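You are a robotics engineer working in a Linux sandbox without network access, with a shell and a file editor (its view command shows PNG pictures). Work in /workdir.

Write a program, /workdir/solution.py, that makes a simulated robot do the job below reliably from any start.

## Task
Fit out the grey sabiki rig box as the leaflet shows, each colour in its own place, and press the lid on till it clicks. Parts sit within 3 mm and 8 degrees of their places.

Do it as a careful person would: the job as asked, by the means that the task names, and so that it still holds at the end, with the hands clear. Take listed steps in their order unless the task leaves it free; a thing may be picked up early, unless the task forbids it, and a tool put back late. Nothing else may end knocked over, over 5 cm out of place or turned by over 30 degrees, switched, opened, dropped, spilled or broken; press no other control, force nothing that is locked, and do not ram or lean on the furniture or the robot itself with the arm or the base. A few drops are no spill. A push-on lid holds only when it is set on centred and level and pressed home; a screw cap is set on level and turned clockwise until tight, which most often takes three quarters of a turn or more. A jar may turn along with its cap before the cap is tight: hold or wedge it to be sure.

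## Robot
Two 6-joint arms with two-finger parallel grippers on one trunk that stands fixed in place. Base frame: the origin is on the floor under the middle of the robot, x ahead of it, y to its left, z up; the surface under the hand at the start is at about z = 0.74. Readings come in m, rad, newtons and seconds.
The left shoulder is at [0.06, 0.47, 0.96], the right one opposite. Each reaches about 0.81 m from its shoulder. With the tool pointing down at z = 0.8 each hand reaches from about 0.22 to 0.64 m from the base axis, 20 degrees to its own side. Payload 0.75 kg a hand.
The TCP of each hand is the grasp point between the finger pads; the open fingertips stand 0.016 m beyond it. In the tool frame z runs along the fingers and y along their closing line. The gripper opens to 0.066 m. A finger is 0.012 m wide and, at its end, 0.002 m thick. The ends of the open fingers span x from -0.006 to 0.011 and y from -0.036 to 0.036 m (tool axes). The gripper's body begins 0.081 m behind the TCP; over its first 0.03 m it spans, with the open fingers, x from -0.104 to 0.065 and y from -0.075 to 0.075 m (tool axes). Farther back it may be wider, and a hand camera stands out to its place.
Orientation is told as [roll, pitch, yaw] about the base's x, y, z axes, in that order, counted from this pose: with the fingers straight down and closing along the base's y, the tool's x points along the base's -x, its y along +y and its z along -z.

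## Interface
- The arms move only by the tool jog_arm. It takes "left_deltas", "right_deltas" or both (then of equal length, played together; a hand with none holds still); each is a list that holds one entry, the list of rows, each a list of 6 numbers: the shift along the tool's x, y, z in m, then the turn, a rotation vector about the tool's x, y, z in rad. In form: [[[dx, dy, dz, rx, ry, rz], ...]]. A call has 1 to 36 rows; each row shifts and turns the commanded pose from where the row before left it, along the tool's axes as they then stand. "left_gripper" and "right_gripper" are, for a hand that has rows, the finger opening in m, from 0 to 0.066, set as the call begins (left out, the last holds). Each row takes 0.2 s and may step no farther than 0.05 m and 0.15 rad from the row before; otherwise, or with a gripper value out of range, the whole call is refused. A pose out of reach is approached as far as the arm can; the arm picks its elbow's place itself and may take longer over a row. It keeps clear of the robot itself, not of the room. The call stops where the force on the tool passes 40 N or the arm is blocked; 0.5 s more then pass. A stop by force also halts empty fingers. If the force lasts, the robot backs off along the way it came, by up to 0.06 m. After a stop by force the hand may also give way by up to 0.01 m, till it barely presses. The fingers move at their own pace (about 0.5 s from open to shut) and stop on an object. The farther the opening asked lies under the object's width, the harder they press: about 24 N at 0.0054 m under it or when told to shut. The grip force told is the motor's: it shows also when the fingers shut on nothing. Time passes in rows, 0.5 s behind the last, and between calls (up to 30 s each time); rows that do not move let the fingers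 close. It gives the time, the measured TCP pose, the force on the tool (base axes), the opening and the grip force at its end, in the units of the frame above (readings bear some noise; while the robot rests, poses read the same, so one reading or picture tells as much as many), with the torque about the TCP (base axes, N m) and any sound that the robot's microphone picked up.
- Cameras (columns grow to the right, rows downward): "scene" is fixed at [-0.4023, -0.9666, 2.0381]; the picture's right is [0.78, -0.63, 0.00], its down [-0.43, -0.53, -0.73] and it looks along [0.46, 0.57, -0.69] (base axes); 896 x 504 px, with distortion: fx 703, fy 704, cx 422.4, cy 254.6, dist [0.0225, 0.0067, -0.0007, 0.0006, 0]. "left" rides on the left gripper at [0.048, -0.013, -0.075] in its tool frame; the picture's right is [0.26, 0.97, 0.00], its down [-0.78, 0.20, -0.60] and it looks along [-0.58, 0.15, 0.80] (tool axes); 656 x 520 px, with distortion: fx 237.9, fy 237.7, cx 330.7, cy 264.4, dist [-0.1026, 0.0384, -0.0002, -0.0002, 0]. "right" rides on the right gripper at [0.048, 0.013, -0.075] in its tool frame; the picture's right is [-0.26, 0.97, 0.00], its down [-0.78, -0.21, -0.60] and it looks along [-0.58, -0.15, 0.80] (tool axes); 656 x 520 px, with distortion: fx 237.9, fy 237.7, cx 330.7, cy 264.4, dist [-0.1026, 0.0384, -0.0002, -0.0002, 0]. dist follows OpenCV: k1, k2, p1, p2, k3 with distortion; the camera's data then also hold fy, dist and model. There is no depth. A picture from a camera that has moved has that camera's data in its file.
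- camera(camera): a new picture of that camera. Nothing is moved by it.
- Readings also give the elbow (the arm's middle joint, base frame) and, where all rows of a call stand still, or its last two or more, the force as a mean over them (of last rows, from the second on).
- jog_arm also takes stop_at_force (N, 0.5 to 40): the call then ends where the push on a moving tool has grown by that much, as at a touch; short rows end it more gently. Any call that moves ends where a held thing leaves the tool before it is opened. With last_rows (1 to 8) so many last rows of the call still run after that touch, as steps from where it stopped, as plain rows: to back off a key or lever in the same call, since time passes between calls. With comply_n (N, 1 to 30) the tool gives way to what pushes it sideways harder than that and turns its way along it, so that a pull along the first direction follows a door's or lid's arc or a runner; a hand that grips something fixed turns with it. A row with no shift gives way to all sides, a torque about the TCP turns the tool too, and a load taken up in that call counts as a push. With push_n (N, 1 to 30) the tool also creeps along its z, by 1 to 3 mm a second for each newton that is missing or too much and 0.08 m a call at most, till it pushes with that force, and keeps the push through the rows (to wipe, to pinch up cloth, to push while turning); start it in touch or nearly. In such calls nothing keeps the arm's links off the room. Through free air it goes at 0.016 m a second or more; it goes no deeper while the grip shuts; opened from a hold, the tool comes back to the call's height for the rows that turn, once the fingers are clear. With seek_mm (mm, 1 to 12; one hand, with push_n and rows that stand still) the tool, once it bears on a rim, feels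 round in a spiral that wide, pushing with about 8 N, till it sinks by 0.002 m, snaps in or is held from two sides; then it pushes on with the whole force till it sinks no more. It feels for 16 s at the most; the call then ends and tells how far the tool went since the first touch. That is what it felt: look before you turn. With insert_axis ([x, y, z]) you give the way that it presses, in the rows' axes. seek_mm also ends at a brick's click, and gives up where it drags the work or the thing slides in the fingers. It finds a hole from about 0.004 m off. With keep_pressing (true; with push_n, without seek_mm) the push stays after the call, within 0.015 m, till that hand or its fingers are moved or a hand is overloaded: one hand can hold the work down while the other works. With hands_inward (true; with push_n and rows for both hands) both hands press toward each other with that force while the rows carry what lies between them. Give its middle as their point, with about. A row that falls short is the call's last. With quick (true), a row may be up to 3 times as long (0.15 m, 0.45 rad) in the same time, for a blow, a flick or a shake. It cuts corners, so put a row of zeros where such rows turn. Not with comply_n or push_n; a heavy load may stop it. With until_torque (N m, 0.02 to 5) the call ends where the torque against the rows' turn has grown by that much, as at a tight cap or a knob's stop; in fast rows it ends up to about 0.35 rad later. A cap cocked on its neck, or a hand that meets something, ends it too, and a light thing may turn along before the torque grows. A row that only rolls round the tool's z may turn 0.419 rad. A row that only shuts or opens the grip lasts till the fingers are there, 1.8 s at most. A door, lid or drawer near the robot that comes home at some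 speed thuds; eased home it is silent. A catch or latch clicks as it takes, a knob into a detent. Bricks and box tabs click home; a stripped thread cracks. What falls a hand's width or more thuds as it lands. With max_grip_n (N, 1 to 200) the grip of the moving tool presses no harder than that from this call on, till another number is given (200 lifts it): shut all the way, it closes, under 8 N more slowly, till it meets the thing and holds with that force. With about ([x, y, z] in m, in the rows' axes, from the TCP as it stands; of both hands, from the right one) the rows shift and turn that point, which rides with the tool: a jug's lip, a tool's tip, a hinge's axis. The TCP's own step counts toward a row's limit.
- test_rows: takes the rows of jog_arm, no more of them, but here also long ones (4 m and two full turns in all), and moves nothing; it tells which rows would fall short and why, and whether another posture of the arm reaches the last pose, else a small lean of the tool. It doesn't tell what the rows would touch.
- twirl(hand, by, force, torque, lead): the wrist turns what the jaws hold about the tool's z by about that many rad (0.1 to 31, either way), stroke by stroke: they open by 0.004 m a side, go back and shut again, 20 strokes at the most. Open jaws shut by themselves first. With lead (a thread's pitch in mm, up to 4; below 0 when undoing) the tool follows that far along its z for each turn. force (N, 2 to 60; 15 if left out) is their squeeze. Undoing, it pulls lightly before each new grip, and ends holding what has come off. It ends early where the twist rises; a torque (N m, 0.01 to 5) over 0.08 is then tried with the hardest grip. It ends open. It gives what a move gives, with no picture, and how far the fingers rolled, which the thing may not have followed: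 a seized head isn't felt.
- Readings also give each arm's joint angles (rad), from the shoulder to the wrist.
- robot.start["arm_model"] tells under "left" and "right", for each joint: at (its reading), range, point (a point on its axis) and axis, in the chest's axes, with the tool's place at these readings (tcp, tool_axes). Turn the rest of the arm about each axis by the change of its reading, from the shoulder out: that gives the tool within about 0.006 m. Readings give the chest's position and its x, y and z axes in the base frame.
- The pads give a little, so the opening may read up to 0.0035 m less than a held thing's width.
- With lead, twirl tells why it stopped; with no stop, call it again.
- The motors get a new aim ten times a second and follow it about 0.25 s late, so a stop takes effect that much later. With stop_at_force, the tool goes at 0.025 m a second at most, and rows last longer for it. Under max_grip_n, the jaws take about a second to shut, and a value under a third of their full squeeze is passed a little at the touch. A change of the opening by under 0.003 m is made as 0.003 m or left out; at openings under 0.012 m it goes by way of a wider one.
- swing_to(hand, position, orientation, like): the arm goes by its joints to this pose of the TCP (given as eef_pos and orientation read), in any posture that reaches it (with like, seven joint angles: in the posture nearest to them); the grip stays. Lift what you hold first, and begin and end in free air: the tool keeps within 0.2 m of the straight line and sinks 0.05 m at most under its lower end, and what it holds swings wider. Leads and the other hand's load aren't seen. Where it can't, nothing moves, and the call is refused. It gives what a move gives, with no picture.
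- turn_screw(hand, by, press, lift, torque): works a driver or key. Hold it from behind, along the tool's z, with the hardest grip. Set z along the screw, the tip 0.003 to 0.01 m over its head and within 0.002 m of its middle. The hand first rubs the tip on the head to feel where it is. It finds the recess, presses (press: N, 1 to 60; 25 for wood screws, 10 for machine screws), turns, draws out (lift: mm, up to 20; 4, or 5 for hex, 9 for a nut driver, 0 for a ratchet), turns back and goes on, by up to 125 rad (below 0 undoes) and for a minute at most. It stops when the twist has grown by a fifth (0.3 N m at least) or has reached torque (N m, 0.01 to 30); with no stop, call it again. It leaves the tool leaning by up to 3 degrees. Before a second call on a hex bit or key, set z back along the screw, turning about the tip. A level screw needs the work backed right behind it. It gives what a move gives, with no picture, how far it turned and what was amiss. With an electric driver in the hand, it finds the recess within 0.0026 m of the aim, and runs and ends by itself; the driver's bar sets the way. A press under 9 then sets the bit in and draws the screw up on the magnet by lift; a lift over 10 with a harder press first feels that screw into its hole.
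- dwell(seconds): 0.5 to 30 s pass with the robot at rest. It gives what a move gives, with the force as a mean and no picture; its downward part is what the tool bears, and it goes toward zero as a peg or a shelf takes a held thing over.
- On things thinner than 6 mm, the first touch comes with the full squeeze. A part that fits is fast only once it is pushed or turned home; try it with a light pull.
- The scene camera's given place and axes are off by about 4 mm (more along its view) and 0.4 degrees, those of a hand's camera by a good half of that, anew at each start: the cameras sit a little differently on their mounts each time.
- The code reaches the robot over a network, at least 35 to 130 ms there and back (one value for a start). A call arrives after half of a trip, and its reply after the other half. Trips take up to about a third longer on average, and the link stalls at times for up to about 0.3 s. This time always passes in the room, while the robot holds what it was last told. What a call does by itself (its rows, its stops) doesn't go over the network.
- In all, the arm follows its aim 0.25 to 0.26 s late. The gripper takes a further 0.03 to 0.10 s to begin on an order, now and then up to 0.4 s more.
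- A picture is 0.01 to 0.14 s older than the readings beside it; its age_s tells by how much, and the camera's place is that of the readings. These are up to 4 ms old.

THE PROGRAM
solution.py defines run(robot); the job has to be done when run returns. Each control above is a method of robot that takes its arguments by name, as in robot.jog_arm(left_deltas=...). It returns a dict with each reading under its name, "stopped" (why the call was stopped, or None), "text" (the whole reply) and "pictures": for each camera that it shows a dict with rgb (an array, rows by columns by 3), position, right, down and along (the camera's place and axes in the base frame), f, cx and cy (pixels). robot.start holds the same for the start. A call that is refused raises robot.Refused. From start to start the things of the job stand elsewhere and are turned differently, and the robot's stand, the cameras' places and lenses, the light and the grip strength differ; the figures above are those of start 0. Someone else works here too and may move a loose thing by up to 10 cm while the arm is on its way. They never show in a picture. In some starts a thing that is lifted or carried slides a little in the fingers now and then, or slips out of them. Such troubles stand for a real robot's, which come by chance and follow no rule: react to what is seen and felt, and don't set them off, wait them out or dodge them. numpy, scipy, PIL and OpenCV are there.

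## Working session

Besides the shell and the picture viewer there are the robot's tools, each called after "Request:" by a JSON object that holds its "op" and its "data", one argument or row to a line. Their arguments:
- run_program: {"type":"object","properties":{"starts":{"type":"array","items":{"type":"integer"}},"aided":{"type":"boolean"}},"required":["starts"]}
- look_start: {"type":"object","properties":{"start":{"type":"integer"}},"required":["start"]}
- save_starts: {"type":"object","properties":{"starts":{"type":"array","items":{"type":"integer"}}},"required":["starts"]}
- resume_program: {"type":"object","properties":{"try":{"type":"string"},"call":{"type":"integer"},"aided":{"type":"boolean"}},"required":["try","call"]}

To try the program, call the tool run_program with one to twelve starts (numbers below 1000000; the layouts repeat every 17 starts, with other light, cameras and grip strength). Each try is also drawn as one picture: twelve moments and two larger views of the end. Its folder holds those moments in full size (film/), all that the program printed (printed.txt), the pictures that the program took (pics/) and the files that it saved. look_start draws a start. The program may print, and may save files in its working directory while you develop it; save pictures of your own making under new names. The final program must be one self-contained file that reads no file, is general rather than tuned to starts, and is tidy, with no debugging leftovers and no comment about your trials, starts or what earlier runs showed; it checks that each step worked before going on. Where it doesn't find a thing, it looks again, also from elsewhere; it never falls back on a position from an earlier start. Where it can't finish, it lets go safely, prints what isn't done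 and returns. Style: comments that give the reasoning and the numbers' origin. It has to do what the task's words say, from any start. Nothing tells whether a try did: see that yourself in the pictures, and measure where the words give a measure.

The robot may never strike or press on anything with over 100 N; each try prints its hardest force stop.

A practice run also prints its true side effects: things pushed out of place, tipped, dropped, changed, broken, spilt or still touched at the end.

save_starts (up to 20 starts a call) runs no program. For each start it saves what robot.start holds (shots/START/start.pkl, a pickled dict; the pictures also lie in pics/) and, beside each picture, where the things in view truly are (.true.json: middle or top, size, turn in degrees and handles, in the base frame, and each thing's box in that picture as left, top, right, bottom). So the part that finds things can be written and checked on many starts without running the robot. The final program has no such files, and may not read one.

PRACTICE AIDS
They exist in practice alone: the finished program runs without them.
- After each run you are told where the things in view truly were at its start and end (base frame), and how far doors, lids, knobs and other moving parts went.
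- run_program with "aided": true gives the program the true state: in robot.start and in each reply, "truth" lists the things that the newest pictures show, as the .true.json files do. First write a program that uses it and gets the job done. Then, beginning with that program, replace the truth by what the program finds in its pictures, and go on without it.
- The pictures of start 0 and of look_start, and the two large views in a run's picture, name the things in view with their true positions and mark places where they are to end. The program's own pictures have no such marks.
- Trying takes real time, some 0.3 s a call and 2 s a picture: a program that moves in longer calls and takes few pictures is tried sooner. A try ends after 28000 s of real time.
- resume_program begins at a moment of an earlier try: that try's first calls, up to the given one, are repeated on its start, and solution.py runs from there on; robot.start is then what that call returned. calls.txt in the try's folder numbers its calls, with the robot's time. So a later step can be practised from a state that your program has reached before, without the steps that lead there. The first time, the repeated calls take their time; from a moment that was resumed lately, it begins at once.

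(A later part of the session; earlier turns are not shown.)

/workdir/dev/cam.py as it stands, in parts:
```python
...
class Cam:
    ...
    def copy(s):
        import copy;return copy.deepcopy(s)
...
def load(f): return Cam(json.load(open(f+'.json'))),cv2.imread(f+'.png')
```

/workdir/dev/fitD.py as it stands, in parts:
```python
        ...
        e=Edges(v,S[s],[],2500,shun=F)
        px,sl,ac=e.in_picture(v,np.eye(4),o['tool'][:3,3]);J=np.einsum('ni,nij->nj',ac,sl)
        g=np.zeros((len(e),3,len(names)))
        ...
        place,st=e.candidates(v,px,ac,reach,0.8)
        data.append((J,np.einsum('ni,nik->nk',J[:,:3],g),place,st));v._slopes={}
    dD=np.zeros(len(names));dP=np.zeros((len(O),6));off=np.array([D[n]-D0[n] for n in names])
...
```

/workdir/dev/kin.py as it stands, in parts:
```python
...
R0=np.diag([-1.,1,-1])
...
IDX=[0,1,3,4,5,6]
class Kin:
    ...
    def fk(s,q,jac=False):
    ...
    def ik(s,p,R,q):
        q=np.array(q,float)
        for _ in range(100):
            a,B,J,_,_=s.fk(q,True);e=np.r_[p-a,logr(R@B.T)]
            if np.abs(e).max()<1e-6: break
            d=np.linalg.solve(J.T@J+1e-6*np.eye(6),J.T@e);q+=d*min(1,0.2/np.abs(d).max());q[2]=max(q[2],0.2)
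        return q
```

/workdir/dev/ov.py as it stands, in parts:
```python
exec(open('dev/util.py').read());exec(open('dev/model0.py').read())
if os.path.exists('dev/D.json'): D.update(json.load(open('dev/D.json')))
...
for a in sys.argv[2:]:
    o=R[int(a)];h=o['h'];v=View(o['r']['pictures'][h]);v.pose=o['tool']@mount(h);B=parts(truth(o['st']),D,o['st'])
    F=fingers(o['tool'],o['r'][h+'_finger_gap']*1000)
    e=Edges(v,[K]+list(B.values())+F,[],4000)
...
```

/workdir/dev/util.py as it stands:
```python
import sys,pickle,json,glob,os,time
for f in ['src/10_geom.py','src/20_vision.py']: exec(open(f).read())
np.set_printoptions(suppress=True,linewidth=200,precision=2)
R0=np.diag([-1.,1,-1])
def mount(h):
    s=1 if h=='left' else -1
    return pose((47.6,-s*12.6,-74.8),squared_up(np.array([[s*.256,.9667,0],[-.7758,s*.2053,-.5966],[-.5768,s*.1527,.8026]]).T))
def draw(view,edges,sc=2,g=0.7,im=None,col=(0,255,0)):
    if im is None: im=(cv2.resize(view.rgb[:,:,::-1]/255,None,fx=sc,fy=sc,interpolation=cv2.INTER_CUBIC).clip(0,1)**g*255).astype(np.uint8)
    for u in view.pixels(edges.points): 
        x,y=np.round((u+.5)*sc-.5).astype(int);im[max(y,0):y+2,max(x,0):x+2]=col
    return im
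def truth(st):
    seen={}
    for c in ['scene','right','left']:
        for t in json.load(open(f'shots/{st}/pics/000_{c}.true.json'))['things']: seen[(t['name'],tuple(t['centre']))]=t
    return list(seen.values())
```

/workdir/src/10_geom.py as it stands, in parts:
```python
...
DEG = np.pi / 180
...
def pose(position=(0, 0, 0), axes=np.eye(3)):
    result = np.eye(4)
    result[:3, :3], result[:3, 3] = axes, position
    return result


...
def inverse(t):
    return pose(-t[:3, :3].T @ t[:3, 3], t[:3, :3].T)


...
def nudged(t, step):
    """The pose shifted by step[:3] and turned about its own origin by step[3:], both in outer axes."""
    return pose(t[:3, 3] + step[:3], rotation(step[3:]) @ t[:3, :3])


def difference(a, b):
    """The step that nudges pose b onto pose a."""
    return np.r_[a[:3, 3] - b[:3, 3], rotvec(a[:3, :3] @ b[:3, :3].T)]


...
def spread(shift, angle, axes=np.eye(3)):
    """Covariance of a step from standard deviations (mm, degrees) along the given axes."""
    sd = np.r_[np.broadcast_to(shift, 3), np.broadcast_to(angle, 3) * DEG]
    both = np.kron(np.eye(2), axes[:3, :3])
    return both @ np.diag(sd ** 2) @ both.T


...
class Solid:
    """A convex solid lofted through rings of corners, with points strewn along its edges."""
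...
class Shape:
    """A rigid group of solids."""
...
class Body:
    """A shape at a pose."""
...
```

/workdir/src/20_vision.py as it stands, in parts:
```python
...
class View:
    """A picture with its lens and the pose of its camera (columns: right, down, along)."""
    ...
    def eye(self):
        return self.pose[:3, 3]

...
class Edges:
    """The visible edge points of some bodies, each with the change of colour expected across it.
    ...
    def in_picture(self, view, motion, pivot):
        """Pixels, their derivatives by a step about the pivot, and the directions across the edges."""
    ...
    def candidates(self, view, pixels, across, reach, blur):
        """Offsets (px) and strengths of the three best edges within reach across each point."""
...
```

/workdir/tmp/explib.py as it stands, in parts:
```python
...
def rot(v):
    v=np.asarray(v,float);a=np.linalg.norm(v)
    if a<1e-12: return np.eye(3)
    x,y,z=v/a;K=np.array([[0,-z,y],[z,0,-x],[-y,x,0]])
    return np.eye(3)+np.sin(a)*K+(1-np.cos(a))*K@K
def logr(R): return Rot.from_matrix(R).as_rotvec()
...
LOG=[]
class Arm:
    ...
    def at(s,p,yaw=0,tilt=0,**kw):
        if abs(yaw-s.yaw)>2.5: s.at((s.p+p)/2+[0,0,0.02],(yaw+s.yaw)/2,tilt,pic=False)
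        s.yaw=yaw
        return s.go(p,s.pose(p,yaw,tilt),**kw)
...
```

```bash
cd /workdir && cat > tmp/a.py <<'EOF'
import pickle,numpy as np
exec(open('dev/kin.py').read())
for st in (16,13):
  L=pickle.load(open(f'runs/006_start{st}/log.pkl','rb'));S=pickle.load(open(f'shots/{st}/start.pkl','rb'))
  k=Kin(S,'right');qp=None
  for i,r in enumerate(L):
    h,p,R=r['cmd']
    q=np.array(r[h+'_joint angles'])[IDX];qc=k.ik(p,R,q)
    if i>=(76 if st==16 else 108): print('%3d'%i,' '.join('%3.0f'%x for x in (qc-qp[0])*1000),'|',' '.join('%3.0f'%x for x in (q-qp[1])*1000),'|',' '.join('%6.1f'%x for x in Rot.from_matrix(R@R0).as_euler('xyz')*1000),'|',r[h+'_orientation'])
    qp=qc,q
EOF
python3 tmp/a.py; grep -n "" runs/006_start16/calls.txt | sed -n '90,92p' | cut -c1-400
```

```text
 76   0   6   0  -0  -0   0 |  -2   0   2   2   4  -1 |  176.3 -169.6  -21.0 | [0.182, -0.173, -0.021]
 77   0   6   0  -0  -0   0 |   0   3   0   0   0   0 |  171.9 -165.4  -20.3 | [0.18, -0.171, -0.021]
 78   0   6   0  -0  -0   0 |   0   2   5   0  -7   0 |  167.5 -161.3  -19.6 | [0.18, -0.169, -0.021]
 79  -0   6  -0   0   0  -0 |   0  16  -5   0  10   0 |  163.1 -157.2  -18.9 | [0.164, -0.155, -0.019]
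 80  -0   6   0  -0  -0   0 |   0   2   0   1  -3   0 |  158.7 -153.0  -18.2 | [0.166, -0.157, -0.019]
 81   0  -6  -0   0   0  -0 |   0   0   0   0   3   0 |  163.1 -157.2  -18.9 | [0.164, -0.154, -0.019]
 82   0  -6  -0   0   0  -0 |  -2   0  -3   0   4   0 |  167.5 -161.3  -19.6 | [0.162, -0.154, -0.019]
 83  -0  -6   0   0  -0  -0 |   0   0   0   2  -5   0 |  171.9 -165.4  -20.3 | [0.168, -0.155, -0.021]
 84  -0  -6   0   0  -0  -0 |   0   0   0   2   1   0 |  176.3 -169.6  -21.0 | [0.169, -0.153, -0.021]
 85  -0  -6   0   0  -0  -0 |   0   0   0  -2  -1   0 |  180.7 -173.7  -21.8 | [0.168, -0.155, -0.021]
 86  -0  -6   0   0  -0  -0 |   0   0   0   2   1   0 |  185.2 -177.8  -22.6 | [0.169, -0.153, -0.021]
 87   0   0   6  -0   0   0 |   0  -6  10  -2  -8   0 |  180.7 -173.7  -21.8 | [0.169, -0.157, -0.021]
 88   0   0   6  -0   0   0 |   0   0   0   2   1   0 |  176.3 -169.6  -21.0 | [0.169, -0.155, -0.021]
 89   0   0   6  -0   0   0 |   0   0   4  -4   4   0 |  171.9 -165.4  -20.3 | [0.162, -0.152, -0.019]
 90  -0  -0   6   0  -0  -0 |   0  -1  10   2  -4   0 |  167.5 -161.3  -19.6 | [0.159, -0.148, -0.019]
 91   0   0   6  -0   0   0 |   0   0   2  -2   2  -2 |  163.1 -157.2  -18.9 | [0.155, -0.147, -0.018]
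 92   0  -0  -6  -0  -0   0 |   0   0   0  -1   9   0 |  167.5 -161.3  -19.6 | [0.15, -0.143, -0.018]
 93  -0  -0  -6   0  -0  -0 |   0   0  -2   1  -7   2 |  171.9 -165.4  -20.3 | [0.155, -0.145, -0.019]
 94   0   0  -6  -0   0   0 |   0  -2 -10   0   3   0 |  176.3 -169.6  -21.0 | [0.162, -0.152, -0.019]
 95  -0  -0  -6  -0  -0   0 |   0   0   0   4   0  -2 |  180.7 -173.7  -21.8 | [0.164, -0.151, -0.021]
 96   0   0  -6  -0   0   0 |   0   0  -9  -2   0   0 |  185.2 -177.8  -22.6 | [0.171, -0.157, -0.021]
 97  -0  -0  -6   0  -0  -0 |   0   0  -4   0  -3   0 |  189.6 -181.9  -23.3 | [0.176, -0.162, -0.022]
 98   0   0  -0   6   0   0 |   0  -2   0   2  -2   0 |  193.6 -177.7  -25.7 | [0.178, -0.162, -0.022]
 99   0   0  -0   6   0   0 |   0   0  -1   9   2  -2 |  197.6 -173.5  -28.0 | [0.183, -0.157, -0.024]
100   0   0  -0   6   0   0 |   0   0  -4   7   2  -2 |  201.6 -169.3  -30.3 | [0.188, -0.154, -0.026]
101   0   0  -0   6   0   0 |   0   0   0   1   0   0 |  205.6 -165.0  -32.6 | [0.19, -0.154, -0.026]
102  -0   0   0   6   0  -0 |   0   0   0   6   0   6 |  209.6 -160.8  -34.8 | [0.195, -0.148, -0.031]
103  -0   0  -0  -6   0  -0 |   0   0   0  -2   0   0 |  205.6 -165.0  -32.6 | [0.195, -0.15, -0.031]
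104  -0   0  -0  -6   0   0 |   0  -2   0   0  -2   0 |  201.6 -169.3  -30.3 | [0.196, -0.152, -0.031]
105   0  -0   0  -6  -0   0 |   0   0   0 -11   0   0 |  197.6 -173.5  -28.0 | [0.189, -0.159, -0.028]
106  -0  -0   0  -6  -0  -0 |   0   0   0  -8   0   1 |  193.6 -177.7  -25.7 | [0.183, -0.166, -0.028]
107  -0   0  -0  -6   0  -0 |   0   0   0  -2   0   0 |  189.6 -181.9  -23.3 | [0.183, -0.166, -0.028]
108   0  -0   0  -6  -0   0 |   0   0   0  -5   0  -3 |  185.6 -186.1  -21.0 | [0.18, -0.171, -0.021]
109   0  -0  -0   0   6  -0 |   0   0   0  -2   3   0 |  181.1 -182.0  -20.2 | [0.176, -0.171, -0.021]
110   0  -0   0   0   6  -0 |   0  -1   4  -2   2   0 |  176.7 -177.9  -19.5 | [0.171, -0.169, -0.019]
111   0   0  -0   0   6  -0 |   0   0   0   0   5   0 |  172.3 -173.8  -18.7 | [0.167, -0.166, -0.019]
112  -0  -0   0  -0   6   0 |   0   0   0   0  14   0 |  167.8 -169.6  -18.0 | [0.159, -0.155, -0.017]
113   0   0  -0   0   6  -0 |   0   0  -2   0   0   0 |  163.4 -165.5  -17.3 | [0.159, -0.155, -0.017]
114  -0  -0   0  -0  -6   0 |   0   0   2   0   0   0 |  167.8 -169.6  -18.0 | [0.159, -0.155, -0.017]
115   0   0  -0  -0  -6   0 |   0   0  -2  -1   0   0 |  172.3 -173.8  -18.7 | [0.157, -0.157, -0.017]
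116  -0   0  -0   0  -6  -0 |   0  -2   0   1  -7   0 |  176.7 -177.9  -19.5 | [0.164, -0.161, -0.019]
117  -0   0  -0   0  -6  -0 |   0   0   0   4 -10   0 |  181.1 -182.0  -20.2 | [0.175, -0.168, -0.021]
118  -0  -0   0  -0  -6   0 |   0   0   0  -2  -2   0 |  185.6 -186.1  -21.0 | [0.176, -0.171, -0.021]
119   0   0  -0  -0  -6   0 |   0   0  -4  -2  -2   0 |  190.0 -190.2  -21.8 | [0.176, -0.173, -0.021]
120   0  -0   0  -0  -0   6 |   0   0   0   0   0   0 |  191.1 -189.1  -27.8 | [0.177, -0.175, -0.021]
121  -0  -0   0  -0   0   6 |  -1   0   0   5  -5   3 |  192.2 -188.0  -33.8 | [0.187, -0.175, -0.026]
122   0  -0   0  -0  -0   6 |   0   0   0   0   0   2 |  193.4 -186.8  -39.8 | [0.187, -0.174, -0.03]
123  -0   0  -0   0   0   6 |   0   0   0   0  -3  14 |  194.5 -185.7  -45.8 | [0.192, -0.173, -0.044]
124   0  -0   0  -0  -0   6 |   0   0   0   0   0   2 |  195.6 -184.5  -51.8 | [0.192, -0.173, -0.045]
125  -0   0  -0   0   0  -6 |   0  -2   2  -1   0   0 |  194.5 -185.7  -45.8 | [0.19, -0.174, -0.043]
126  -0   0  -0   0   0  -6 |   0   0   0  -2   0   0 |  193.4 -186.8  -39.8 | [0.188, -0.174, -0.043]
127  -0   0  -0   0  -0  -6 |   0   0   0   0   1  -5 |  192.2 -188.0  -33.8 | [0.188, -0.175, -0.038]
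128  -0   0  -0   0   0  -6 |   0   0  -2   0   2  -4 |  191.1 -189.1  -27.8 | [0.187, -0.175, -0.033]
129  -0   0  -0   0   0  -6 |   0   0   0   0   0  -5 |  190.0 -190.2  -21.8 | [0.185, -0.176, -0.03]
130   0  -0   0  -0  -0  -6 |   0   0   0   0   0  -7 |  188.9 -191.4  -15.8 | [0.183, -0.176, -0.023]
131   0   2   3  -0  -5   0 |   0   0   0   0   0  -2 |  188.9 -191.4  -15.8 | [0.183, -0.178, -0.021]
108   0   0  -0  -6   0  -0 |   0   0   0  -7  -3   0 |  185.5 -186.1  -21.0 | [0.18, -0.173, -0.02]
109   0   0  -0   0   6  -0 |   0  -1   2  -2   0   0 |  181.1 -182.0  -20.2 | [0.178, -0.171, -0.019]
110  -0  -0   0  -0   6   0 |   0   0   0   0  12   0 |  176.7 -177.9  -19.4 | [0.17, -0.164, -0.018]
111   0   0  -0   0   6  -0 |   0   0   0   0   2   0 |  172.3 -173.8  -18.7 | [0.168, -0.162, -0.018]
112  -0   0  -0  -0   6   0 |   0   0  -2   0  12   0 |  167.8 -169.6  -18.0 | [0.159, -0.153, -0.016]
113   0  -0   0   0   6  -0 |   0   0   2   0   2   0 |  163.4 -165.5  -17.3 | [0.159, -0.153, -0.016]
114  -0  -0   0  -0  -6   0 |   0   0   0   0  -2   0 |  167.8 -169.6  -18.0 | [0.159, -0.153, -0.016]
115   0   0  -0  -0  -6   0 |   0  -2   0   0  -3   0 |  172.3 -173.8  -18.7 | [0.162, -0.157, -0.017]
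116  -0   0  -0  -0  -6   0 |   0   0  -2   0  -4   0 |  176.7 -177.9  -19.4 | [0.166, -0.16, -0.018]
117   0   0  -0   0  -6  -0 |   0   0   0   0  -7   0 |  181.1 -182.0  -20.2 | [0.171, -0.164, -0.018]
118  -0  -0   0  -0  -6   0 |   0   0   0   0  -2   0 |  185.5 -186.1  -21.0 | [0.173, -0.166, -0.019]
119   0   0  -0   0  -6  -0 |   0   0   0   0 -12   0 |  190.0 -190.3  -21.8 | [0.181, -0.175, -0.019]
120   0  -0   0  -0  -0   6 |   0   0   0   0   0   0 |  191.1 -189.1  -27.8 | [0.181, -0.175, -0.019]
121  -0  -0   0   0   0   6 |   0   0   2   0  -9   9 |  192.2 -188.0  -33.8 | [0.189, -0.18, -0.03]
122  -0   0  -0   0   0   6 |   0  -2   0  -2   0   8 |  193.3 -186.8  -39.8 | [0.189, -0.18, -0.037]
123   0  -0   0  -0  -0   6 |   0   0   0   5   0   2 |  194.5 -185.7  -45.8 | [0.192, -0.174, -0.04]
124  -0   0  -0   0   0   6 |   0   0   0  -1   0   7 |  195.5 -184.5  -51.8 | [0.194, -0.175, -0.047]
125  -0   0  -0   0   0  -6 |   0   0   0   0   0   0 |  194.5 -185.7  -45.8 | [0.194, -0.175, -0.047]
126   0  -0   0  -0  -0  -6 |   0   0   0   1   0 -10 |  193.3 -186.8  -39.8 | [0.192, -0.176, -0.039]
127  -0   0  -0   0   0  -6 |   0   0   0   0   0   0 |  192.2 -188.0  -33.8 | [0.192, -0.176, -0.039]
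128   0  -0   0   0  -0  -6 |   0   0   0   2   0  -9 |  191.1 -189.1  -27.8 | [0.192, -0.176, -0.029]
129  -0  -0   0   0  -0  -6 |   0   0   2  -5   0  -2 |  190.0 -190.3  -21.8 | [0.188, -0.182, -0.026]
130   0   0  -0  -0   0  -6 |   0  -2   0   0   0   0 |  188.9 -191.4  -15.8 | [0.188, -0.182, -0.026]
131  -0   2   3  -0  -5   0 |   0   2  -2   0   2  -5 |  188.9 -191.4  -15.8 | [0.185, -0.18, -0.021]
90:90 67.1 s jog_arm
91:91 67.9 s jog_arm
92:92 68.6 s jog_arm
```

```bash
cd /workdir && cat > tmp/a.py <<'EOF'
import pickle,numpy as np,itertools
exec(open('dev/kin.py').read())
for st in (16,13):
  L=pickle.load(open(f'runs/006_start{st}/log.pkl','rb'));S=pickle.load(open(f'shots/{st}/start.pkl','rb'))
  k=Kin(S,'right');print(S['right_orientation'])
  Q=np.array([np.array(r['right_joint angles'])[IDX] for r in L]);QC=np.array([k.ik(*r['cmd'][1:],q) for r,q in zip(L,Q)])
  JI=np.array([np.linalg.inv(k.fk(q,True)[2])[:,3:] for q in QC]);RC=Rot.from_matrix([r['cmd'][2]@R0 for r in L])
  def cost(qc):
      lag=(Q-qc)[66:];mv=np.diff(Q,axis=0)[65:];c=0
      for j in(3,4,5):
          for s in(1,-1):
              m=mv[:,j]*s>0.0025;c+=((lag[m,j]-lag[m,j].mean())**2).sum()
      return np.sqrt(c/(np.abs(mv[:,3:])>.0025).sum())*1000
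  print('none',cost(QC))
  for name,f in dict(rpy=lambda R:Rot.from_euler('xyz',np.round(R.as_euler('xyz'),2)),rv=lambda R:Rot.from_rotvec(np.round(R.as_rotvec(),2)),
      deg5=lambda R:Rot.from_euler('xyz',np.round(R.as_euler('xyz',True)*2)/2,True)).items():
    best=[]
    for o in itertools.product(np.arange(-5,5,.8)/1000,repeat=3):
        R1=Rot.from_rotvec(o)*RC;e=(f(R1)*R1.inv()).as_rotvec()
        best.append((cost(QC+np.einsum('nij,nj->ni',JI,e)),o))
    best.sort();print(st,name,[(round(c,2),(np.array(o)*1000).round(1).tolist()) for c,o in best[:3]])
EOF
python3 tmp/a.py
```

```text
[-0.012, 0.012, 0.007]
none 3.5094194738908473
16 rpy [(np.float64(3.52), [-5.0, 3.8, -3.4]), (np.float64(3.52), [-5.0, 3.8, -2.6]), (np.float64(3.52), [4.6, 3.8, -1.8])]
16 rv [(np.float64(3.43), [-2.6, -4.2, -1.8]), (np.float64(3.75), [-1.8, -4.2, -1.8]), (np.float64(3.96), [2.2, -1.8, 0.6])]
16 deg5 [(np.float64(3.42), [3.0, 2.2, 3.8]), (np.float64(3.52), [3.0, 2.2, 4.6]), (np.float64(3.53), [3.0, 1.4, -4.2])]
[-0.016, 0.01, 0.005]
none 3.0539305862655923
13 rpy [(np.float64(3.51), [-5.0, -0.2, -1.8]), (np.float64(3.51), [-5.0, -0.2, -1.0]), (np.float64(3.53), [-5.0, -1.0, -1.8])]
13 rv [(np.float64(3.02), [-2.6, 1.4, 1.4]), (np.float64(3.02), [-2.6, 1.4, 2.2]), (np.float64(3.02), [-2.6, 0.6, 1.4])]
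13 deg5 [(np.float64(3.41), [2.2, -1.0, 1.4]), (np.float64(3.49), [2.2, -1.0, 2.2]), (np.float64(3.52), [-1.0, -1.8, 0.6])]
```

```bash
cd /workdir && cat tmp/explib.py > solution.py && cat >> solution.py <<'EOF'
def run(robot):
    R=Arm(robot,'right')
    R.at((.45,-.12,.87),0,0.2,pic=False,hold=2)
    def st(row,tag,n=1,**k):
        row=np.array(row,float)
        r=robot.jog_arm(right_deltas=[[list(row)]*n],**k)
        for _ in range(n):
            R.p=R.p+R.R@row[:3];R.R=R.R@rot(row[3:])
        r['cmd']=('right',R.p,R.R);r['tag']=tag;LOG.append(r)
    for i in range(10): st([1e-5*(-1)**i,0,0,0,0,0],'tiny shift')
    for i in range(10): st([0,0,0,0,0,1e-5*(-1)**i],'tiny roll')
    for i in range(30): st([0,0,0,0,0,.0015],'roll')
    for i in range(30): st([0,0,0,0,.0015,0],'pitch')
    for i in range(25): st([0,.0004,0,0,0,0],'y')
    for i in range(10): st([0,0,0,0,0,.0005],'roll x8',8)
    pickle.dump(LOG,open('log.pkl','wb'))
EOF
echo ok
```

```text
ok
```

Request:
{"op": "run_program", "data": {
  "starts": [13]
}}

```text
start 13: the program ran to its end; ended at 106 s after 116 calls; force stops 0; side effects: none; picture: runs/007_start13/film.png
truly, at the start (base frame, m): sinker rack middle [0.34, 0.085, 0.773], turned -90.0 degrees; thinnest pencil sinker middle [0.325, 0.24, 0.783], turned -90.0 degrees; thin pencil sinker middle [0.325, 0.32, 0.783], turned -90.0 degrees; thick pencil sinker middle [0.325, 0.2, 0.783], turned -90.0 degrees; thickest pencil sinker middle [0.325, 0.28, 0.783], turned -90.0 degrees; long divider middle [0.56, -0.24, 0.774], turned -90.0 degrees; short divider middle [0.34, -0.01, 0.775], turned -90.0 degrees; short divider middle [0.34, -0.055, 0.775], turned -90.0 degrees; green bead tube middle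 [0.364, -0.159, 0.781], turned 25.0 degrees; pink bead tube middle [0.388, 0.063, 0.781], turned -6.0 degrees; snap carton middle [0.365, -0.268, 0.782], turned 59.0 degrees; red rig winder middle [0.465, 0.229, 0.784], turned 0.0 degrees; orange rig winder middle [0.465, 0.331, 0.784], turned 0.0 degrees; yellow rig winder middle [0.465, 0.161, 0.784], turned 0.0 degrees; green rig winder middle [0.465, 0.297, 0.784], turned 0.0 degrees; teal rig winder middle [0.465, 0.365, 0.784], turned 0.0 degrees
truly, at the end (base frame, m): sinker rack middle [0.34, 0.085, 0.773], turned -90.0 degrees; thinnest pencil sinker middle [0.325, 0.24, 0.783], turned -90.0 degrees; thin pencil sinker middle [0.325, 0.32, 0.783], turned -90.0 degrees; thick pencil sinker middle [0.325, 0.2, 0.783], turned -90.0 degrees; thickest pencil sinker middle [0.325, 0.28, 0.783], turned -90.0 degrees; long divider middle [0.56, -0.24, 0.774], turned -90.0 degrees; short divider middle [0.34, -0.01, 0.775], turned -90.0 degrees; short divider middle [0.34, -0.055, 0.775], turned -90.0 degrees; green bead tube middle [0.364, -0.159, 0.781], turned 25.0 degrees; pink bead tube middle [0.388, 0.063, 0.781], turned -6.0 degrees; snap carton middle [0.365, -0.268, 0.782], turned 59.0 degrees; red rig winder middle [0.465, 0.229, 0.784], turned 0.0 degrees; orange rig winder middle [0.465, 0.331, 0.784], turned 0.0 degrees; yellow rig winder middle [0.465, 0.161, 0.784], turned 0.0 degrees; green rig winder middle [0.465, 0.297, 0.784], turned 0.0 degrees; teal rig winder middle [0.465, 0.365, 0.784], turned 0.0 degrees
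```

```bash
cd /workdir && cat > tmp/a.py <<'EOF'
import pickle,numpy as np,itertools
exec(open('dev/kin.py').read())
L=pickle.load(open(f'runs/007_start13/log.pkl','rb'));S=pickle.load(open(f'shots/13/start.pkl','rb'))
k=Kin(S,'right')
Q=np.array([np.array(r['right_joint angles'])[IDX] for r in L]);QC=np.array([k.ik(*r['cmd'][1:],q) for r,q in zip(L,Q)])
import PIL.Image,PIL.ImageDraw
im=PIL.Image.new('RGB',(1300,1000),'white');d=PIL.ImageDraw.Draw(im)
for j in range(6):
    y0=90+j*160
    for A,c in((QC,'blue'),(Q,'red')):
        v=(A[:,j]-QC[0,j])*1000;sc=1.5 if j>=4 else 3
        v=v-(20 if j>=4 else 0)*np.sign(QC[-1,j]-QC[0,j])
        d.line([(20+i*11,y0-x*sc) for i,x in enumerate(v)],fill=c,width=2)
    d.text((0,y0),f'j{j}',fill='black')
for i in(10,20,50,80,105): d.line([(20+i*11,0),(20+i*11,1000)],fill='gray')
im.save('tmp/a.png')
for j in (3,4,5): print(j,' '.join('%.0f'%x for x in (Q[:,j]-QC[0,j])*1000))
EOF
python3 tmp/a.py
```

```text
3 4 4 4 4 4 4 4 4 4 4 4 4 4 4 4 4 4 4 4 4 4 4 4 4 4 4 6 6 4 4 4 4 4 4 4 4 4 4 4 4 4 4 4 4 4 4 4 4 4 4 4 4 4 15 15 15 15 15 15 15 15 25 25 25 25 25 25 25 25 25 36 36 36 36 36 36 46 44 44 44 44 44 44 44 44 44 44 44 44 44 44 44 44 44 44 44 44 44 44 44 44 44 44 44 44 44 44 44 44 44 43 43 43 43 43 43
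4 12 10 10 10 10 10 10 10 10 10 10 10 10 9 9 9 9 9 9 9 9 9 9 9 9 9 7 7 7 7 7 7 7 7 7 7 7 7 7 5 5 5 5 5 5 5 5 5 5 5 5 5 5 5 5 12 14 14 14 14 14 19 21 21 21 21 21 21 30 30 37 37 38 38 38 38 44 45 45 45 45 45 45 47 47 47 49 49 49 49 51 54 54 54 56 56 58 59 59 61 64 64 66 66 68 70 71 71 71 71 71 71 71 73 73 73
5 3 -0 -0 -0 -0 -0 -0 -0 -0 -0 -0 -0 -0 -0 -0 -0 -0 -0 -0 -0 -0 -0 -0 -0 -0 -0 10 10 10 10 10 19 19 19 19 19 19 26 26 26 26 26 34 34 34 34 34 43 43 43 43 43 43 38 38 38 38 38 38 38 38 33 33 33 33 33 33 33 33 33 26 26 26 26 26 26 12 14 14 14 14 14 14 14 14 14 14 14 14 14 14 17 17 17 17 17 19 19 20 20 20 22 24 24 24 26 26 38 38 38 48 48 57 57 68 68
```

View /workdir/tmp/a.png

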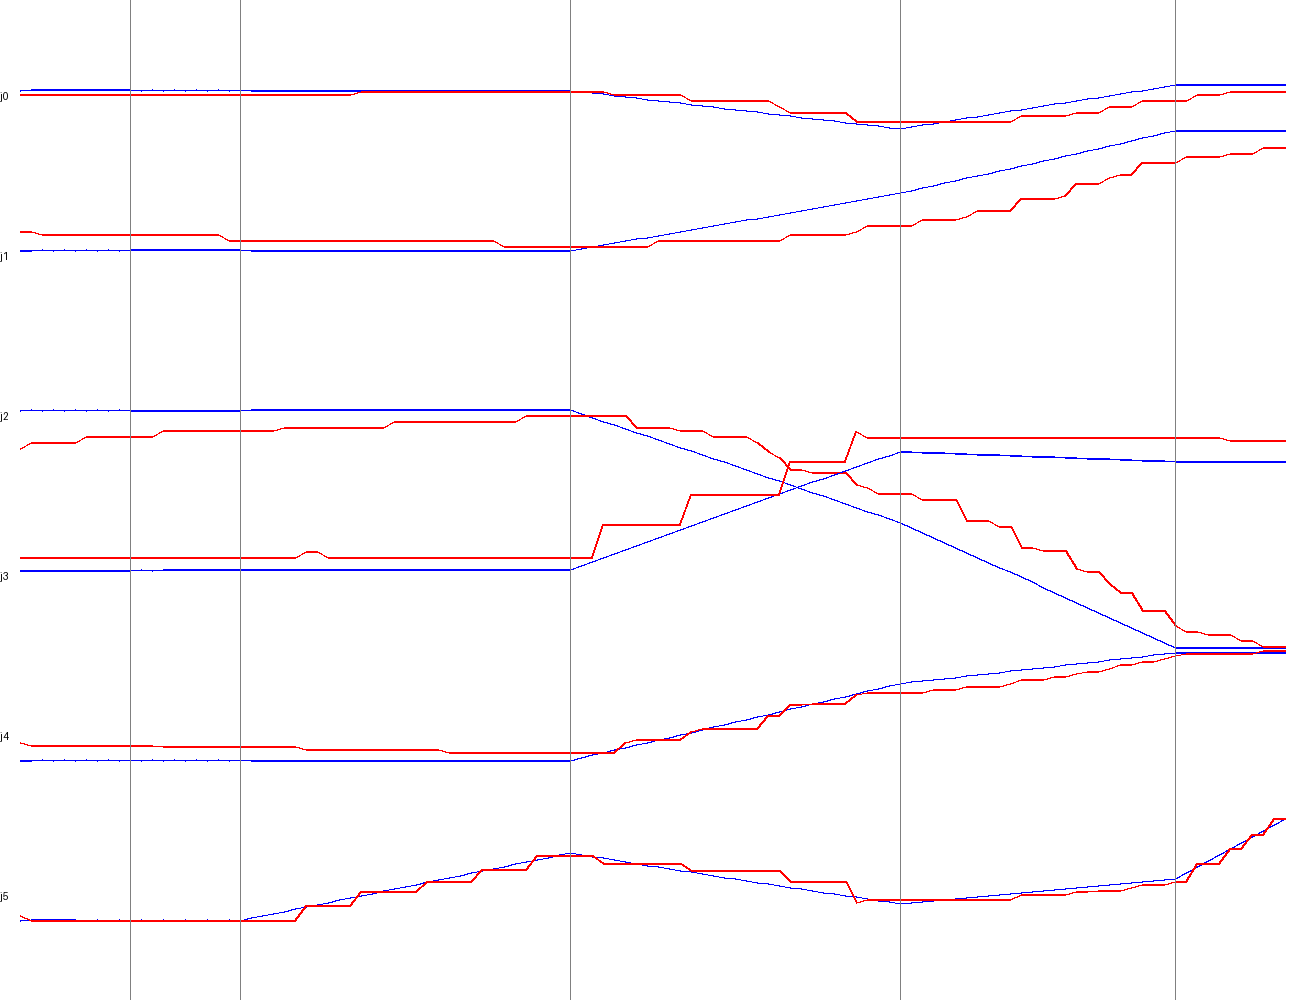

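```bash
cd /workdir && cat > tmp/a.py <<'EOF'
import pickle,numpy as np,itertools
np.set_printoptions(suppress=True,linewidth=200)
exec(open('dev/kin.py').read())
L=pickle.load(open(f'runs/007_start13/log.pkl','rb'));S=pickle.load(open(f'shots/13/start.pkl','rb'))
k=Kin(S,'right')
Q=np.array([np.array(r['right_joint angles'])[IDX] for r in L])
print(Q[0],S['right_orientation'])
for i in list(range(50,82))+list(range(104,116)):
    r=L[i];R=r['cmd'][2];qt=Rot.from_matrix(R).as_quat()
    print(i,' '.join('%3.0f'%x for x in (Q[i]-Q[i-1])*1000),'|',' '.join('%6.1f'%x for x in Rot.from_matrix(R@R0).as_euler('xyz')*1000),'|',' '.join('%6.1f'%x for x in qt*1000),'|',r['right_orientation'])
print([i for i in range(1,51) if abs(Q[i,5]-Q[i-1,5])>.004],[round(Rot.from_matrix(L[i]['cmd'][2]@R0).as_euler('xyz')[2]*1000,1) for i in range(1,51) if abs(Q[i,5]-Q[i-1,5])>.004])
EOF
python3 tmp/a.py
```

```text
[0.73  0.56  1.408 0.005 0.979 0.733] [-0.016, 0.01, 0.005]
50   0   0   0   0   0   0 |  141.1 -142.2  -55.1 |   22.4  994.8   68.3   72.8 | [0.141, -0.136, -0.056]
51   0   0   0   0   0   0 |  141.1 -140.7  -54.9 |   22.3  994.8   68.4   72.0 | [0.141, -0.136, -0.056]
52   0   0   0   0   0   0 |  141.0 -139.2  -54.6 |   22.3  994.9   68.4   71.3 | [0.141, -0.136, -0.056]
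53   0   0   0  11   0  -5 |  141.0 -137.8  -54.4 |   22.2  994.9   68.4   70.5 | [0.147, -0.131, -0.056]
54  -1   0   0   0   0   0 |  141.0 -136.3  -54.2 |   22.2  995.0   68.4   69.8 | [0.147, -0.131, -0.056]
55   0   0   0   0   7   0 |  141.0 -134.8  -54.0 |   22.1  995.0   68.4   69.1 | [0.142, -0.126, -0.056]
56   0   0  -4   0   2   0 |  140.9 -133.3  -53.8 |   22.1  995.1   68.4   68.3 | [0.143, -0.126, -0.056]
57   0   0   0   0   0   0 |  140.9 -131.8  -53.6 |   22.0  995.1   68.5   67.6 | [0.143, -0.127, -0.056]
58   0   2   0   0   0   0 |  140.9 -130.3  -53.4 |   22.0  995.2   68.5   66.8 | [0.143, -0.127, -0.056]
59   0   0   0   0   0   0 |  140.8 -128.9  -53.2 |   21.9  995.2   68.5   66.1 | [0.143, -0.127, -0.056]
60   0   0  -1   0   0   0 |  140.8 -127.4  -52.9 |   21.9  995.3   68.5   65.3 | [0.143, -0.127, -0.056]
61  -2   0   0  10   5  -5 |  140.8 -125.9  -52.7 |   21.8  995.3   68.5   64.6 | [0.145, -0.117, -0.056]
62   0   0   0   0   2   0 |  140.8 -124.4  -52.5 |   21.8  995.4   68.5   63.8 | [0.147, -0.117, -0.057]
63   0   0  -2   0   0   0 |  140.7 -122.9  -52.3 |   21.7  995.4   68.5   63.1 | [0.147, -0.117, -0.057]
64   0   0   0   0   0   0 |  140.7 -121.4  -52.1 |   21.7  995.5   68.6   62.3 | [0.147, -0.117, -0.057]
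65   0   0   0   0   0   0 |  140.7 -119.9  -51.9 |   21.6  995.5   68.6   61.6 | [0.147, -0.117, -0.057]
66   0   0   0   0   0   0 |  140.7 -118.5  -51.7 |   21.6  995.6   68.6   60.8 | [0.147, -0.117, -0.057]
67   0   0  -2   0   0   0 |  140.6 -117.0  -51.5 |   21.5  995.6   68.6   60.1 | [0.147, -0.117, -0.057]
68   0   0  -3   0   9   0 |  140.6 -115.5  -51.2 |   21.5  995.6   68.6   59.3 | [0.143, -0.115, -0.056]
69  -2   0  -2   0   0   0 |  140.6 -114.0  -51.0 |   21.4  995.7   68.6   58.6 | [0.143, -0.115, -0.056]
70  -2   2  -4  11   7  -7 |  140.6 -112.5  -50.8 |   21.4  995.7   68.7   57.9 | [0.147, -0.107, -0.056]
71   0   0   0   0   0   0 |  140.5 -111.0  -50.6 |   21.3  995.8   68.7   57.1 | [0.147, -0.107, -0.056]
72   0   0  -1   0   1   0 |  140.5 -109.5  -50.4 |   21.3  995.8   68.7   56.4 | [0.148, -0.107, -0.056]
73   0   0   0   0   0   0 |  140.5 -108.1  -50.2 |   21.2  995.9   68.7   55.6 | [0.148, -0.107, -0.056]
74   0   0   0   0   0   0 |  140.5 -106.6  -50.0 |   21.2  995.9   68.7   54.9 | [0.148, -0.107, -0.058]
75   0   0   0   0   0   0 |  140.4 -105.1  -49.8 |   21.1  995.9   68.7   54.1 | [0.148, -0.107, -0.058]
76  -3   1  -4  10   6 -14 |  140.4 -103.6  -49.6 |   21.0  996.0   68.8   53.4 | [0.152, -0.099, -0.051]
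77   0   2  -1  -2   1   2 |  140.4 -102.1  -49.3 |   21.0  996.0   68.8   52.6 | [0.148, -0.099, -0.052]
78   0   0  -2   0   0   0 |  140.4 -100.6  -49.1 |   20.9  996.1   68.8   51.9 | [0.148, -0.099, -0.052]
79   0   0   0   0   0   0 |  140.4  -99.1  -48.9 |   20.9  996.1   68.8   51.1 | [0.15, -0.099, -0.052]
80   0   0   0   0   0   0 |  140.3  -97.7  -48.7 |   20.8  996.1   68.8   50.4 | [0.15, -0.099, -0.052]
81   0   0   0   0   0   0 |  140.3  -97.7  -48.7 |   20.8  996.1   68.8   50.4 | [0.15, -0.099, -0.052]
104   0   0   0   0   2   0 |  140.3  -97.7  -48.7 |   20.8  996.1   68.8   50.4 | [0.147, -0.094, -0.054]
105   0   0  -5   0   2   2 |  140.3  -97.7  -48.7 |   20.8  996.1   68.8   50.4 | [0.148, -0.096, -0.054]
106   0   2  -2   0   1   0 |  140.7  -97.1  -52.7 |   22.8  996.1   68.9   50.2 | [0.15, -0.096, -0.054]
107   2   0   0   0   0  12 |  141.1  -96.5  -56.7 |   24.8  996.0   69.0   50.1 | [0.15, -0.094, -0.066]
108   0   0  -1   0   0   0 |  141.5  -96.0  -60.6 |   26.8  996.0   69.1   50.0 | [0.15, -0.094, -0.066]
109   0   0   0   0   0   0 |  141.9  -95.4  -64.6 |   28.8  995.9   69.2   49.8 | [0.15, -0.094, -0.065]
110   1   1   0  -1   0  10 |  142.2  -94.8  -68.6 |   30.8  995.9   69.3   49.7 | [0.15, -0.092, -0.075]
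111   0   0  -2   0   0   0 |  142.6  -94.3  -72.6 |   32.8  995.8   69.4   49.6 | [0.15, -0.092, -0.075]
112   0   0   0   0   0   9 |  143.0  -93.7  -76.6 |   34.8  995.7   69.5   49.4 | [0.152, -0.092, -0.084]
113   0   2  -2   0   2   0 |  143.4  -93.1  -80.5 |   36.8  995.7   69.6   49.3 | [0.152, -0.092, -0.084]
114   0   0   0   0   0  11 |  143.7  -92.6  -84.5 |   38.8  995.6   69.7   49.1 | [0.152, -0.09, -0.093]
115   0   0   0   0   0   0 |  144.1  -92.0  -88.5 |   40.8  995.5   69.8   49.0 | [0.152, -0.09, -0.093]
[26, 31, 37, 42, 47] [np.float64(-19.0), np.float64(-26.5), np.float64(-35.6), np.float64(-43.1), np.float64(-50.6)]
```

```bash
cd /workdir && cat tmp/explib.py > solution.py && cat >> solution.py <<'EOF'
def run(robot):
    R=Arm(robot,'right')
    R.at((.45,-.12,.87),0,0.2,pic=False,hold=2)
    def st(rows,tag,**k):
        rows=np.array(rows,float)
        r=robot.jog_arm(right_deltas=[rows.tolist()],**k)
        for row in rows:
            R.p=R.p+R.R@row[:3];R.R=R.R@rot(row[3:])
        r['cmd']=('right',R.p,R.R);r['tag']=tag;LOG.append(r)
    def trick(row,a=.03):
        row=np.array(row,float);Q=rot([0,0,-a])
        return [[0,0,0,0,0,a],list(Q@row[:3])+list(logr(Q@rot(row[3:])))]
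    for i in range(20): st(trick([0,0,0,0,.0015,0]),'pitch trick')
    for i in range(20): st(trick([0,.0004,0,0,0,0]),'y trick')
    for s in (4,6,7,8,9,10,11,12,14,16,20):
        st([[0,0,0,0,0,.04]],'big');st([[0,0,0,0,0,s/1000]],'s%d'%s)
    for i in range(8): st([[0,0,0,0,0,.04+.0013*i]],'big')
    for i in range(15): st([[0,0,0,0,0,.002]],'about',about=[0.05,0,0])
    pickle.dump(LOG,open('log.pkl','wb'))
EOF
cat > tmp/a.py <<'EOF'
import pickle,numpy as np,itertools,sys
exec(open('dev/kin.py').read())
L=pickle.load(open(f'runs/008_start13/log.pkl','rb'));S=pickle.load(open(f'shots/13/start.pkl','rb'))
k=Kin(S,'right')
Q=np.array([np.array(r['right_joint angles'])[IDX] for r in L]);QC=np.array([k.ik(*r['cmd'][1:],q) for r,q in zip(L,Q)])
for a,b in((1,21),(21,41),(41,71),(71,86)):
  print(L[a]['tag'])
  for j in (range(6) if a<41 else [5]): print(j,' '.join('%3.0f'%x for x in np.diff(Q[a-1:b,j])*1000),'  lag',' '.join('%3.0f'%x for x in (Q-QC)[a:b,j]*1000))
EOF
```

```text
(no output)
```

Request:
{"op": "run_program", "data": {
  "starts": [13]
}}

```text
start 13: the program ran to its end; ended at 77 s after 86 calls; force stops 0; side effects: none; picture: runs/008_start13/film.png
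truly, at the start (base frame, m): sinker rack middle [0.34, 0.085, 0.773], turned -90.0 degrees; thinnest pencil sinker middle [0.325, 0.24, 0.783], turned -90.0 degrees; thin pencil sinker middle [0.325, 0.32, 0.783], turned -90.0 degrees; thick pencil sinker middle [0.325, 0.2, 0.783], turned -90.0 degrees; thickest pencil sinker middle [0.325, 0.28, 0.783], turned -90.0 degrees; long divider middle [0.56, -0.24, 0.774], turned -90.0 degrees; short divider middle [0.34, -0.01, 0.775], turned -90.0 degrees; short divider middle [0.34, -0.055, 0.775], turned -90.0 degrees; green bead tube middle [0.364, -0.159, 0.781], turned 25.0 degrees; pink bead tube middle [0.388, 0.063, 0.781], turned -6.0 degrees; snap carton middle [0.365, -0.268, 0.782], turned 59.0 degrees; red rig winder middle [0.465, 0.229, 0.784], turned 0.0 degrees; orange rig winder middle [0.465, 0.331, 0.784], turned 0.0 degrees; yellow rig winder middle [0.465, 0.161, 0.784], turned 0.0 degrees; green rig winder middle [0.465, 0.297, 0.784], turned 0.0 degrees; teal rig winder middle [0.465, 0.365, 0.784], turned 0.0 degrees
truly, at the end (base frame, m): sinker rack middle [0.34, 0.085, 0.773], turned -90.0 degrees; thinnest pencil sinker middle [0.325, 0.24, 0.783], turned -90.0 degrees; thin pencil sinker middle [0.325, 0.32, 0.783], turned -90.0 degrees; thick pencil sinker middle [0.325, 0.2, 0.783], turned -90.0 degrees; thickest pencil sinker middle [0.325, 0.28, 0.783], turned -90.0 degrees; long divider middle [0.56, -0.24, 0.774], turned -90.0 degrees; short divider middle [0.34, -0.01, 0.775], turned -90.0 degrees; short divider middle [0.34, -0.055, 0.775], turned -90.0 degrees; green bead tube middle [0.364, -0.159, 0.781], turned 25.0 degrees; pink bead tube middle [0.388, 0.063, 0.781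], turned -6.0 degrees; snap carton middle [0.365, -0.268, 0.782], turned 59.0 degrees; red rig winder middle [0.465, 0.229, 0.784], turned 0.0 degrees; orange rig winder middle [0.465, 0.331, 0.784], turned 0.0 degrees; yellow rig winder middle [0.465, 0.161, 0.784], turned 0.0 degrees; green rig winder middle [0.465, 0.297, 0.784], turned 0.0 degrees; teal rig winder middle [0.465, 0.365, 0.784], turned 0.0 degrees
```

```bash
cd /workdir && python3 tmp/a.py
```

```text
pitch trick
0   0   0   0   0   0   0   0   0  -2   0   0   0   0   0   0  -2   0  -2   0   0   lag  -1  -1  -0   0   1   1   2   2   0   1   1   2   2   2   3   1   2   0   0   1
1   0   0   0   0   0   0   0   0   0  -2   0   0   2   0   0   0   0   0   0   0   lag   7   7   6   6   5   4   4   3   2  -0  -1  -2  -0  -1  -2  -2  -3  -4  -4  -5
2   2   0   0   0   2   0   0  -2   0   0   0   0  -4  -1  -2   0   0  -5  -4   0   lag  -8  -6  -5  -4  -0   1   2   1   3   4   5   7   4   4   4   5   6   3  -0   1
3   5   4  -5   3   2   2   3   2   2   0   0   3   0   0   2   2   3   2   2   0   lag   8  11   4   6   7   7   9  10  11   9   8  10   9   7   8   9  11  11  12  11
4   0   0   0   0   0   0   0   7   0   0   0   0  10   2   0   0   2   7   3  -3   lag   7   5   3   2  -0  -2  -4   2  -0  -2  -4  -6   3   3   1  -1  -0   5   6   1
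5  -9  -3   8  -5   0  -3  -7   5  -2   2  -2  -7   7  -2  -7   4  -7   0   2   0   lag  -3  -5   4   0   1  -0  -6  -0  -1   2   1  -5   3   2  -4   2  -4  -3  -0   1
y trick
0   0   0   0   0   0   0   0   0   0   0   2   0   0   2   0   2   0   0   1   0   lag   0  -0  -1  -2  -2  -3  -3  -4  -5  -5  -4  -4  -5  -4  -4  -3  -4  -4  -4  -4
1   0   0   2   0   0   1   0   0   4   0   0   0   3   0   0   0   0   2   2   0   lag  -6  -7  -5  -6  -7  -7  -7  -8  -5  -6  -7  -7  -5  -6  -7  -8  -8  -7  -6  -7
2  -3   0  -2   0  -2  -1   0  -2  -4   0   0  -1  -6   0   0  -3   0  -2  -3   0   lag  -0   1   1   2   2   2   4   4   1   3   4   5   1   2   4   2   4   3   2   4
3  -4   2   2  -6   4   0   2  -6   6  -2  -2   2   0   2  -4   0   0  -3   5  -4   lag   7   9  11   5  10  10  12   6  12  10   8  11  11  13   9   9   9   6  11   8
4   7  -4   5  -3   3  -5   2   3   4  -5   0   1   4  -2   0   5  -1   1   6  -4   lag   7   3   7   3   5  -0   1   3   6   1  -0  -0   3   0  -0   4   2   2   7   3
5   3  -3  -4  12   2  -7   0   7  -2  -5   5  -1   0  -2   3   2   0   9  -4  -1   lag   3  -1  -5   6   7  -0  -1   5   3  -3   1  -1  -1  -4  -2  -0  -1   7   3   1
big
5  27   6  35  15  35  11  38  12  39  10  37   9  38  19  37   9  40  14  36  23  35  24  35  42  47  35  51  47  45  49   lag -12 -10 -15  -6 -11  -7  -9  -5  -6  -5  -8  -9 -11  -3  -6  -9  -9  -9 -13  -6 -11  -7 -12 -11  -7 -16 -10  -9 -12 -12
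about
5   0   9   0   0   7   0   2   0   0  10   0   0   0   0   7   lag -14  -7  -9 -11  -6  -8  -8 -10 -12  -4  -6  -8 -10 -12  -7
```

```bash
cd /workdir && cat > dev/fitF.py <<'EOF'
exec(open('dev/util.py').read());BACKGROUND=(150,140,130);BLACK=(30,27,25)
# rings: z, xback, xfront, inner(back), inner(front), outer(back), outer(front)
F0=np.array([[17.3,-1,7.3,0,0,2.6,2.6],[-25,-16.9,16.4,4.5,4.5,19.5,19.5]],float)
def finger(F,s):
    return Shape([Solid([[(xb,s*ib,z),(xf,s*i_f,z),(xf,s*of,z),(xb,s*ob,z)] for z,xb,xf,ib,i_f,ob,of in F],BLACK)])
def unpack(x):
    F=F0.copy();F[0,0]+=x[0]
    for r in(0,1): F[r,1:]+=x[1+4*r:5+4*r][[0,1,2,2,3,3]]
    return F
pics=[]
for st in range(17):
    S=pickle.load(open(f'shots/{st}/start.pkl','rb'))
    for h in('left','right'): pics.append(((st,h),S['pictures'][h],S[h+'_finger_gap']*1000))
for st in(13,16):
    for r in pickle.load(open(f'runs/005_start{st}/log.pkl','rb')):
        if r['tag']=='fing' and r['pictures']: h=r['cmd'][0];pics.append(((st,h),r['pictures'][h],r[h+'_finger_gap']*1000))
keys=sorted({p[0] for p in pics});M={k:np.eye(4) for k in keys};x=np.zeros(9)
V=[View(p[1]) for p in pics]
def bodies(x,k,gap): return [Body(finger(unpack(x),s),M[k]@pose((0,s*gap/2,0))) for s in(-1,1)]
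for it,reach in enumerate((10,8,6,4,3,3)):
    data=[]
    for (k,p,gap),v in zip(pics,V):
        v.pose=mount(k[1]);rec=[];Solid.freeze=lambda c:(rec.append(c),c)[1]
        B=bodies(x,k,gap);e=Edges(v,B,[],800)
        keep=(e.points[:,2]>-18)&(e.size>1)
        g=np.zeros((len(e),3,9))
        for j in range(9):
            itr=iter(rec);Solid.freeze=lambda c:next(itr)
            B2=bodies(x+.01*np.eye(9)[j],k,gap)
            for b in(0,1):
                m=e.source[:,0]==b;g[m,:,j]=((B2[b].shape.points-B[b].shape.points)/.01)[e.source[m,1]]
        del Solid.freeze
        px,sl,ac=e.in_picture(v,np.eye(4),v.eye);J=np.einsum('ni,nij->nj',ac,sl);pl,s=e.candidates(v,px,ac,reach,.8)
        data.append((keys.index(k),J[keep],np.einsum('ni,nik->nk',J[:,:3],g)[keep],pl[keep],s[keep]))
    n=9+6*len(keys);u=np.zeros(n)
    off=np.r_[x,np.concatenate([difference(M[k]@mount(k[1]),mount(k[1])) for k in keys])]
    pri=np.r_[[1/2.**2]*9,np.tile(1/np.diag(spread(1.8,.2)),len(keys))]
    for width in np.geomspace(reach/2,.7,6):
        H=np.diag(pri);b=-pri*off;sc=[]
        for i,J,K,pl,s in data:
            idx=np.r_[0:9,9+6*i:15+6*i];A=np.c_[K,J];miss=pl-(A@u[idx])[:,None];w=s*np.exp(-.5*(miss/width)**2);w/=w.sum(1,keepdims=True)+.25
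            H[np.ix_(idx,idx)]+=.3*A.T@(w.sum(1)[:,None]*A);b[idx]+=.3*A.T@(w*pl).sum(1);sc.append((s*np.exp(-.5*miss**2)).max(1).mean())
        u=np.linalg.solve(H,b)
    x+=u[:9]
    for i,k in enumerate(keys):
        m=M[k]@mount(k[1]);M[k]=nudged(m,u[9+6*i:15+6*i])@inverse(mount(k[1]))
    print(it,np.mean(sc).round(2),np.min(sc).round(2),unpack(x).round(2).tolist())
E=np.array([difference(M[k]@mount(k[1]),mount(k[1])) for k in keys]);E[:,3:]/=DEG
print(E[::2].mean(0),E[1::2].mean(0),E.std(0));print(np.sqrt(np.diag(np.linalg.inv(H)))[:15])
ims=[]
for i in (35,38,43,44):
    k,p,gap=pics[i];v=V[i];ims.append(draw(v,Edges(v,bodies(x,k,gap),[],500),2)[300:900,300:1100])
cv2.imwrite('tmp/a.png',np.vstack([np.hstack(ims[:2]),np.hstack(ims[2:])]))
EOF
export OMP_NUM_THREADS=1 OPENBLAS_NUM_THREADS=1; time python3 dev/fitF.py
```

```text
0 0.75 0.31 [[15.47, -1.28, 8.59, -0.06, -0.06, 1.5, 1.5], [-25.0, -15.84, 16.86, 3.92, 3.92, 18.59, 18.59]]
1 0.79 0.28 [[15.6, -1.23, 8.77, -0.06, -0.06, 1.13, 1.13], [-25.0, -15.8, 16.96, 3.92, 3.92, 18.6, 18.6]]
2 0.8 0.3 [[15.61, -1.22, 8.76, -0.06, -0.06, 1.11, 1.11], [-25.0, -15.8, 16.99, 3.92, 3.92, 18.54, 18.54]]
3 0.8 0.3 [[15.63, -1.23, 8.76, -0.06, -0.06, 1.11, 1.11], [-25.0, -15.81, 16.99, 3.92, 3.92, 18.54, 18.54]]
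4 0.8 0.3 [[15.65, -1.23, 8.78, -0.06, -0.06, 1.06, 1.06], [-25.0, -15.8, 17.0, 3.92, 3.92, 18.55, 18.55]]
5 0.8 0.3 [[15.66, -1.23, 8.79, -0.06, -0.06, 1.05, 1.05], [-25.0, -15.8, 17.0, 3.92, 3.92, 18.56, 18.56]]
[ 0.29 -0.83  0.01  0.03  0.01  0.01] [-0.15 -0.07 -0.12  0.03 -0.   -0.04] [1.82 1.1  2.39 0.04 0.04 0.09]
[0.36 0.33 0.31 0.06 0.22 0.39 0.33 0.11 0.41 0.4  0.36 0.53 0.   0.   0.  ]
real	0m14.193s
user	0m7.683s
sys	0m6.444s
```

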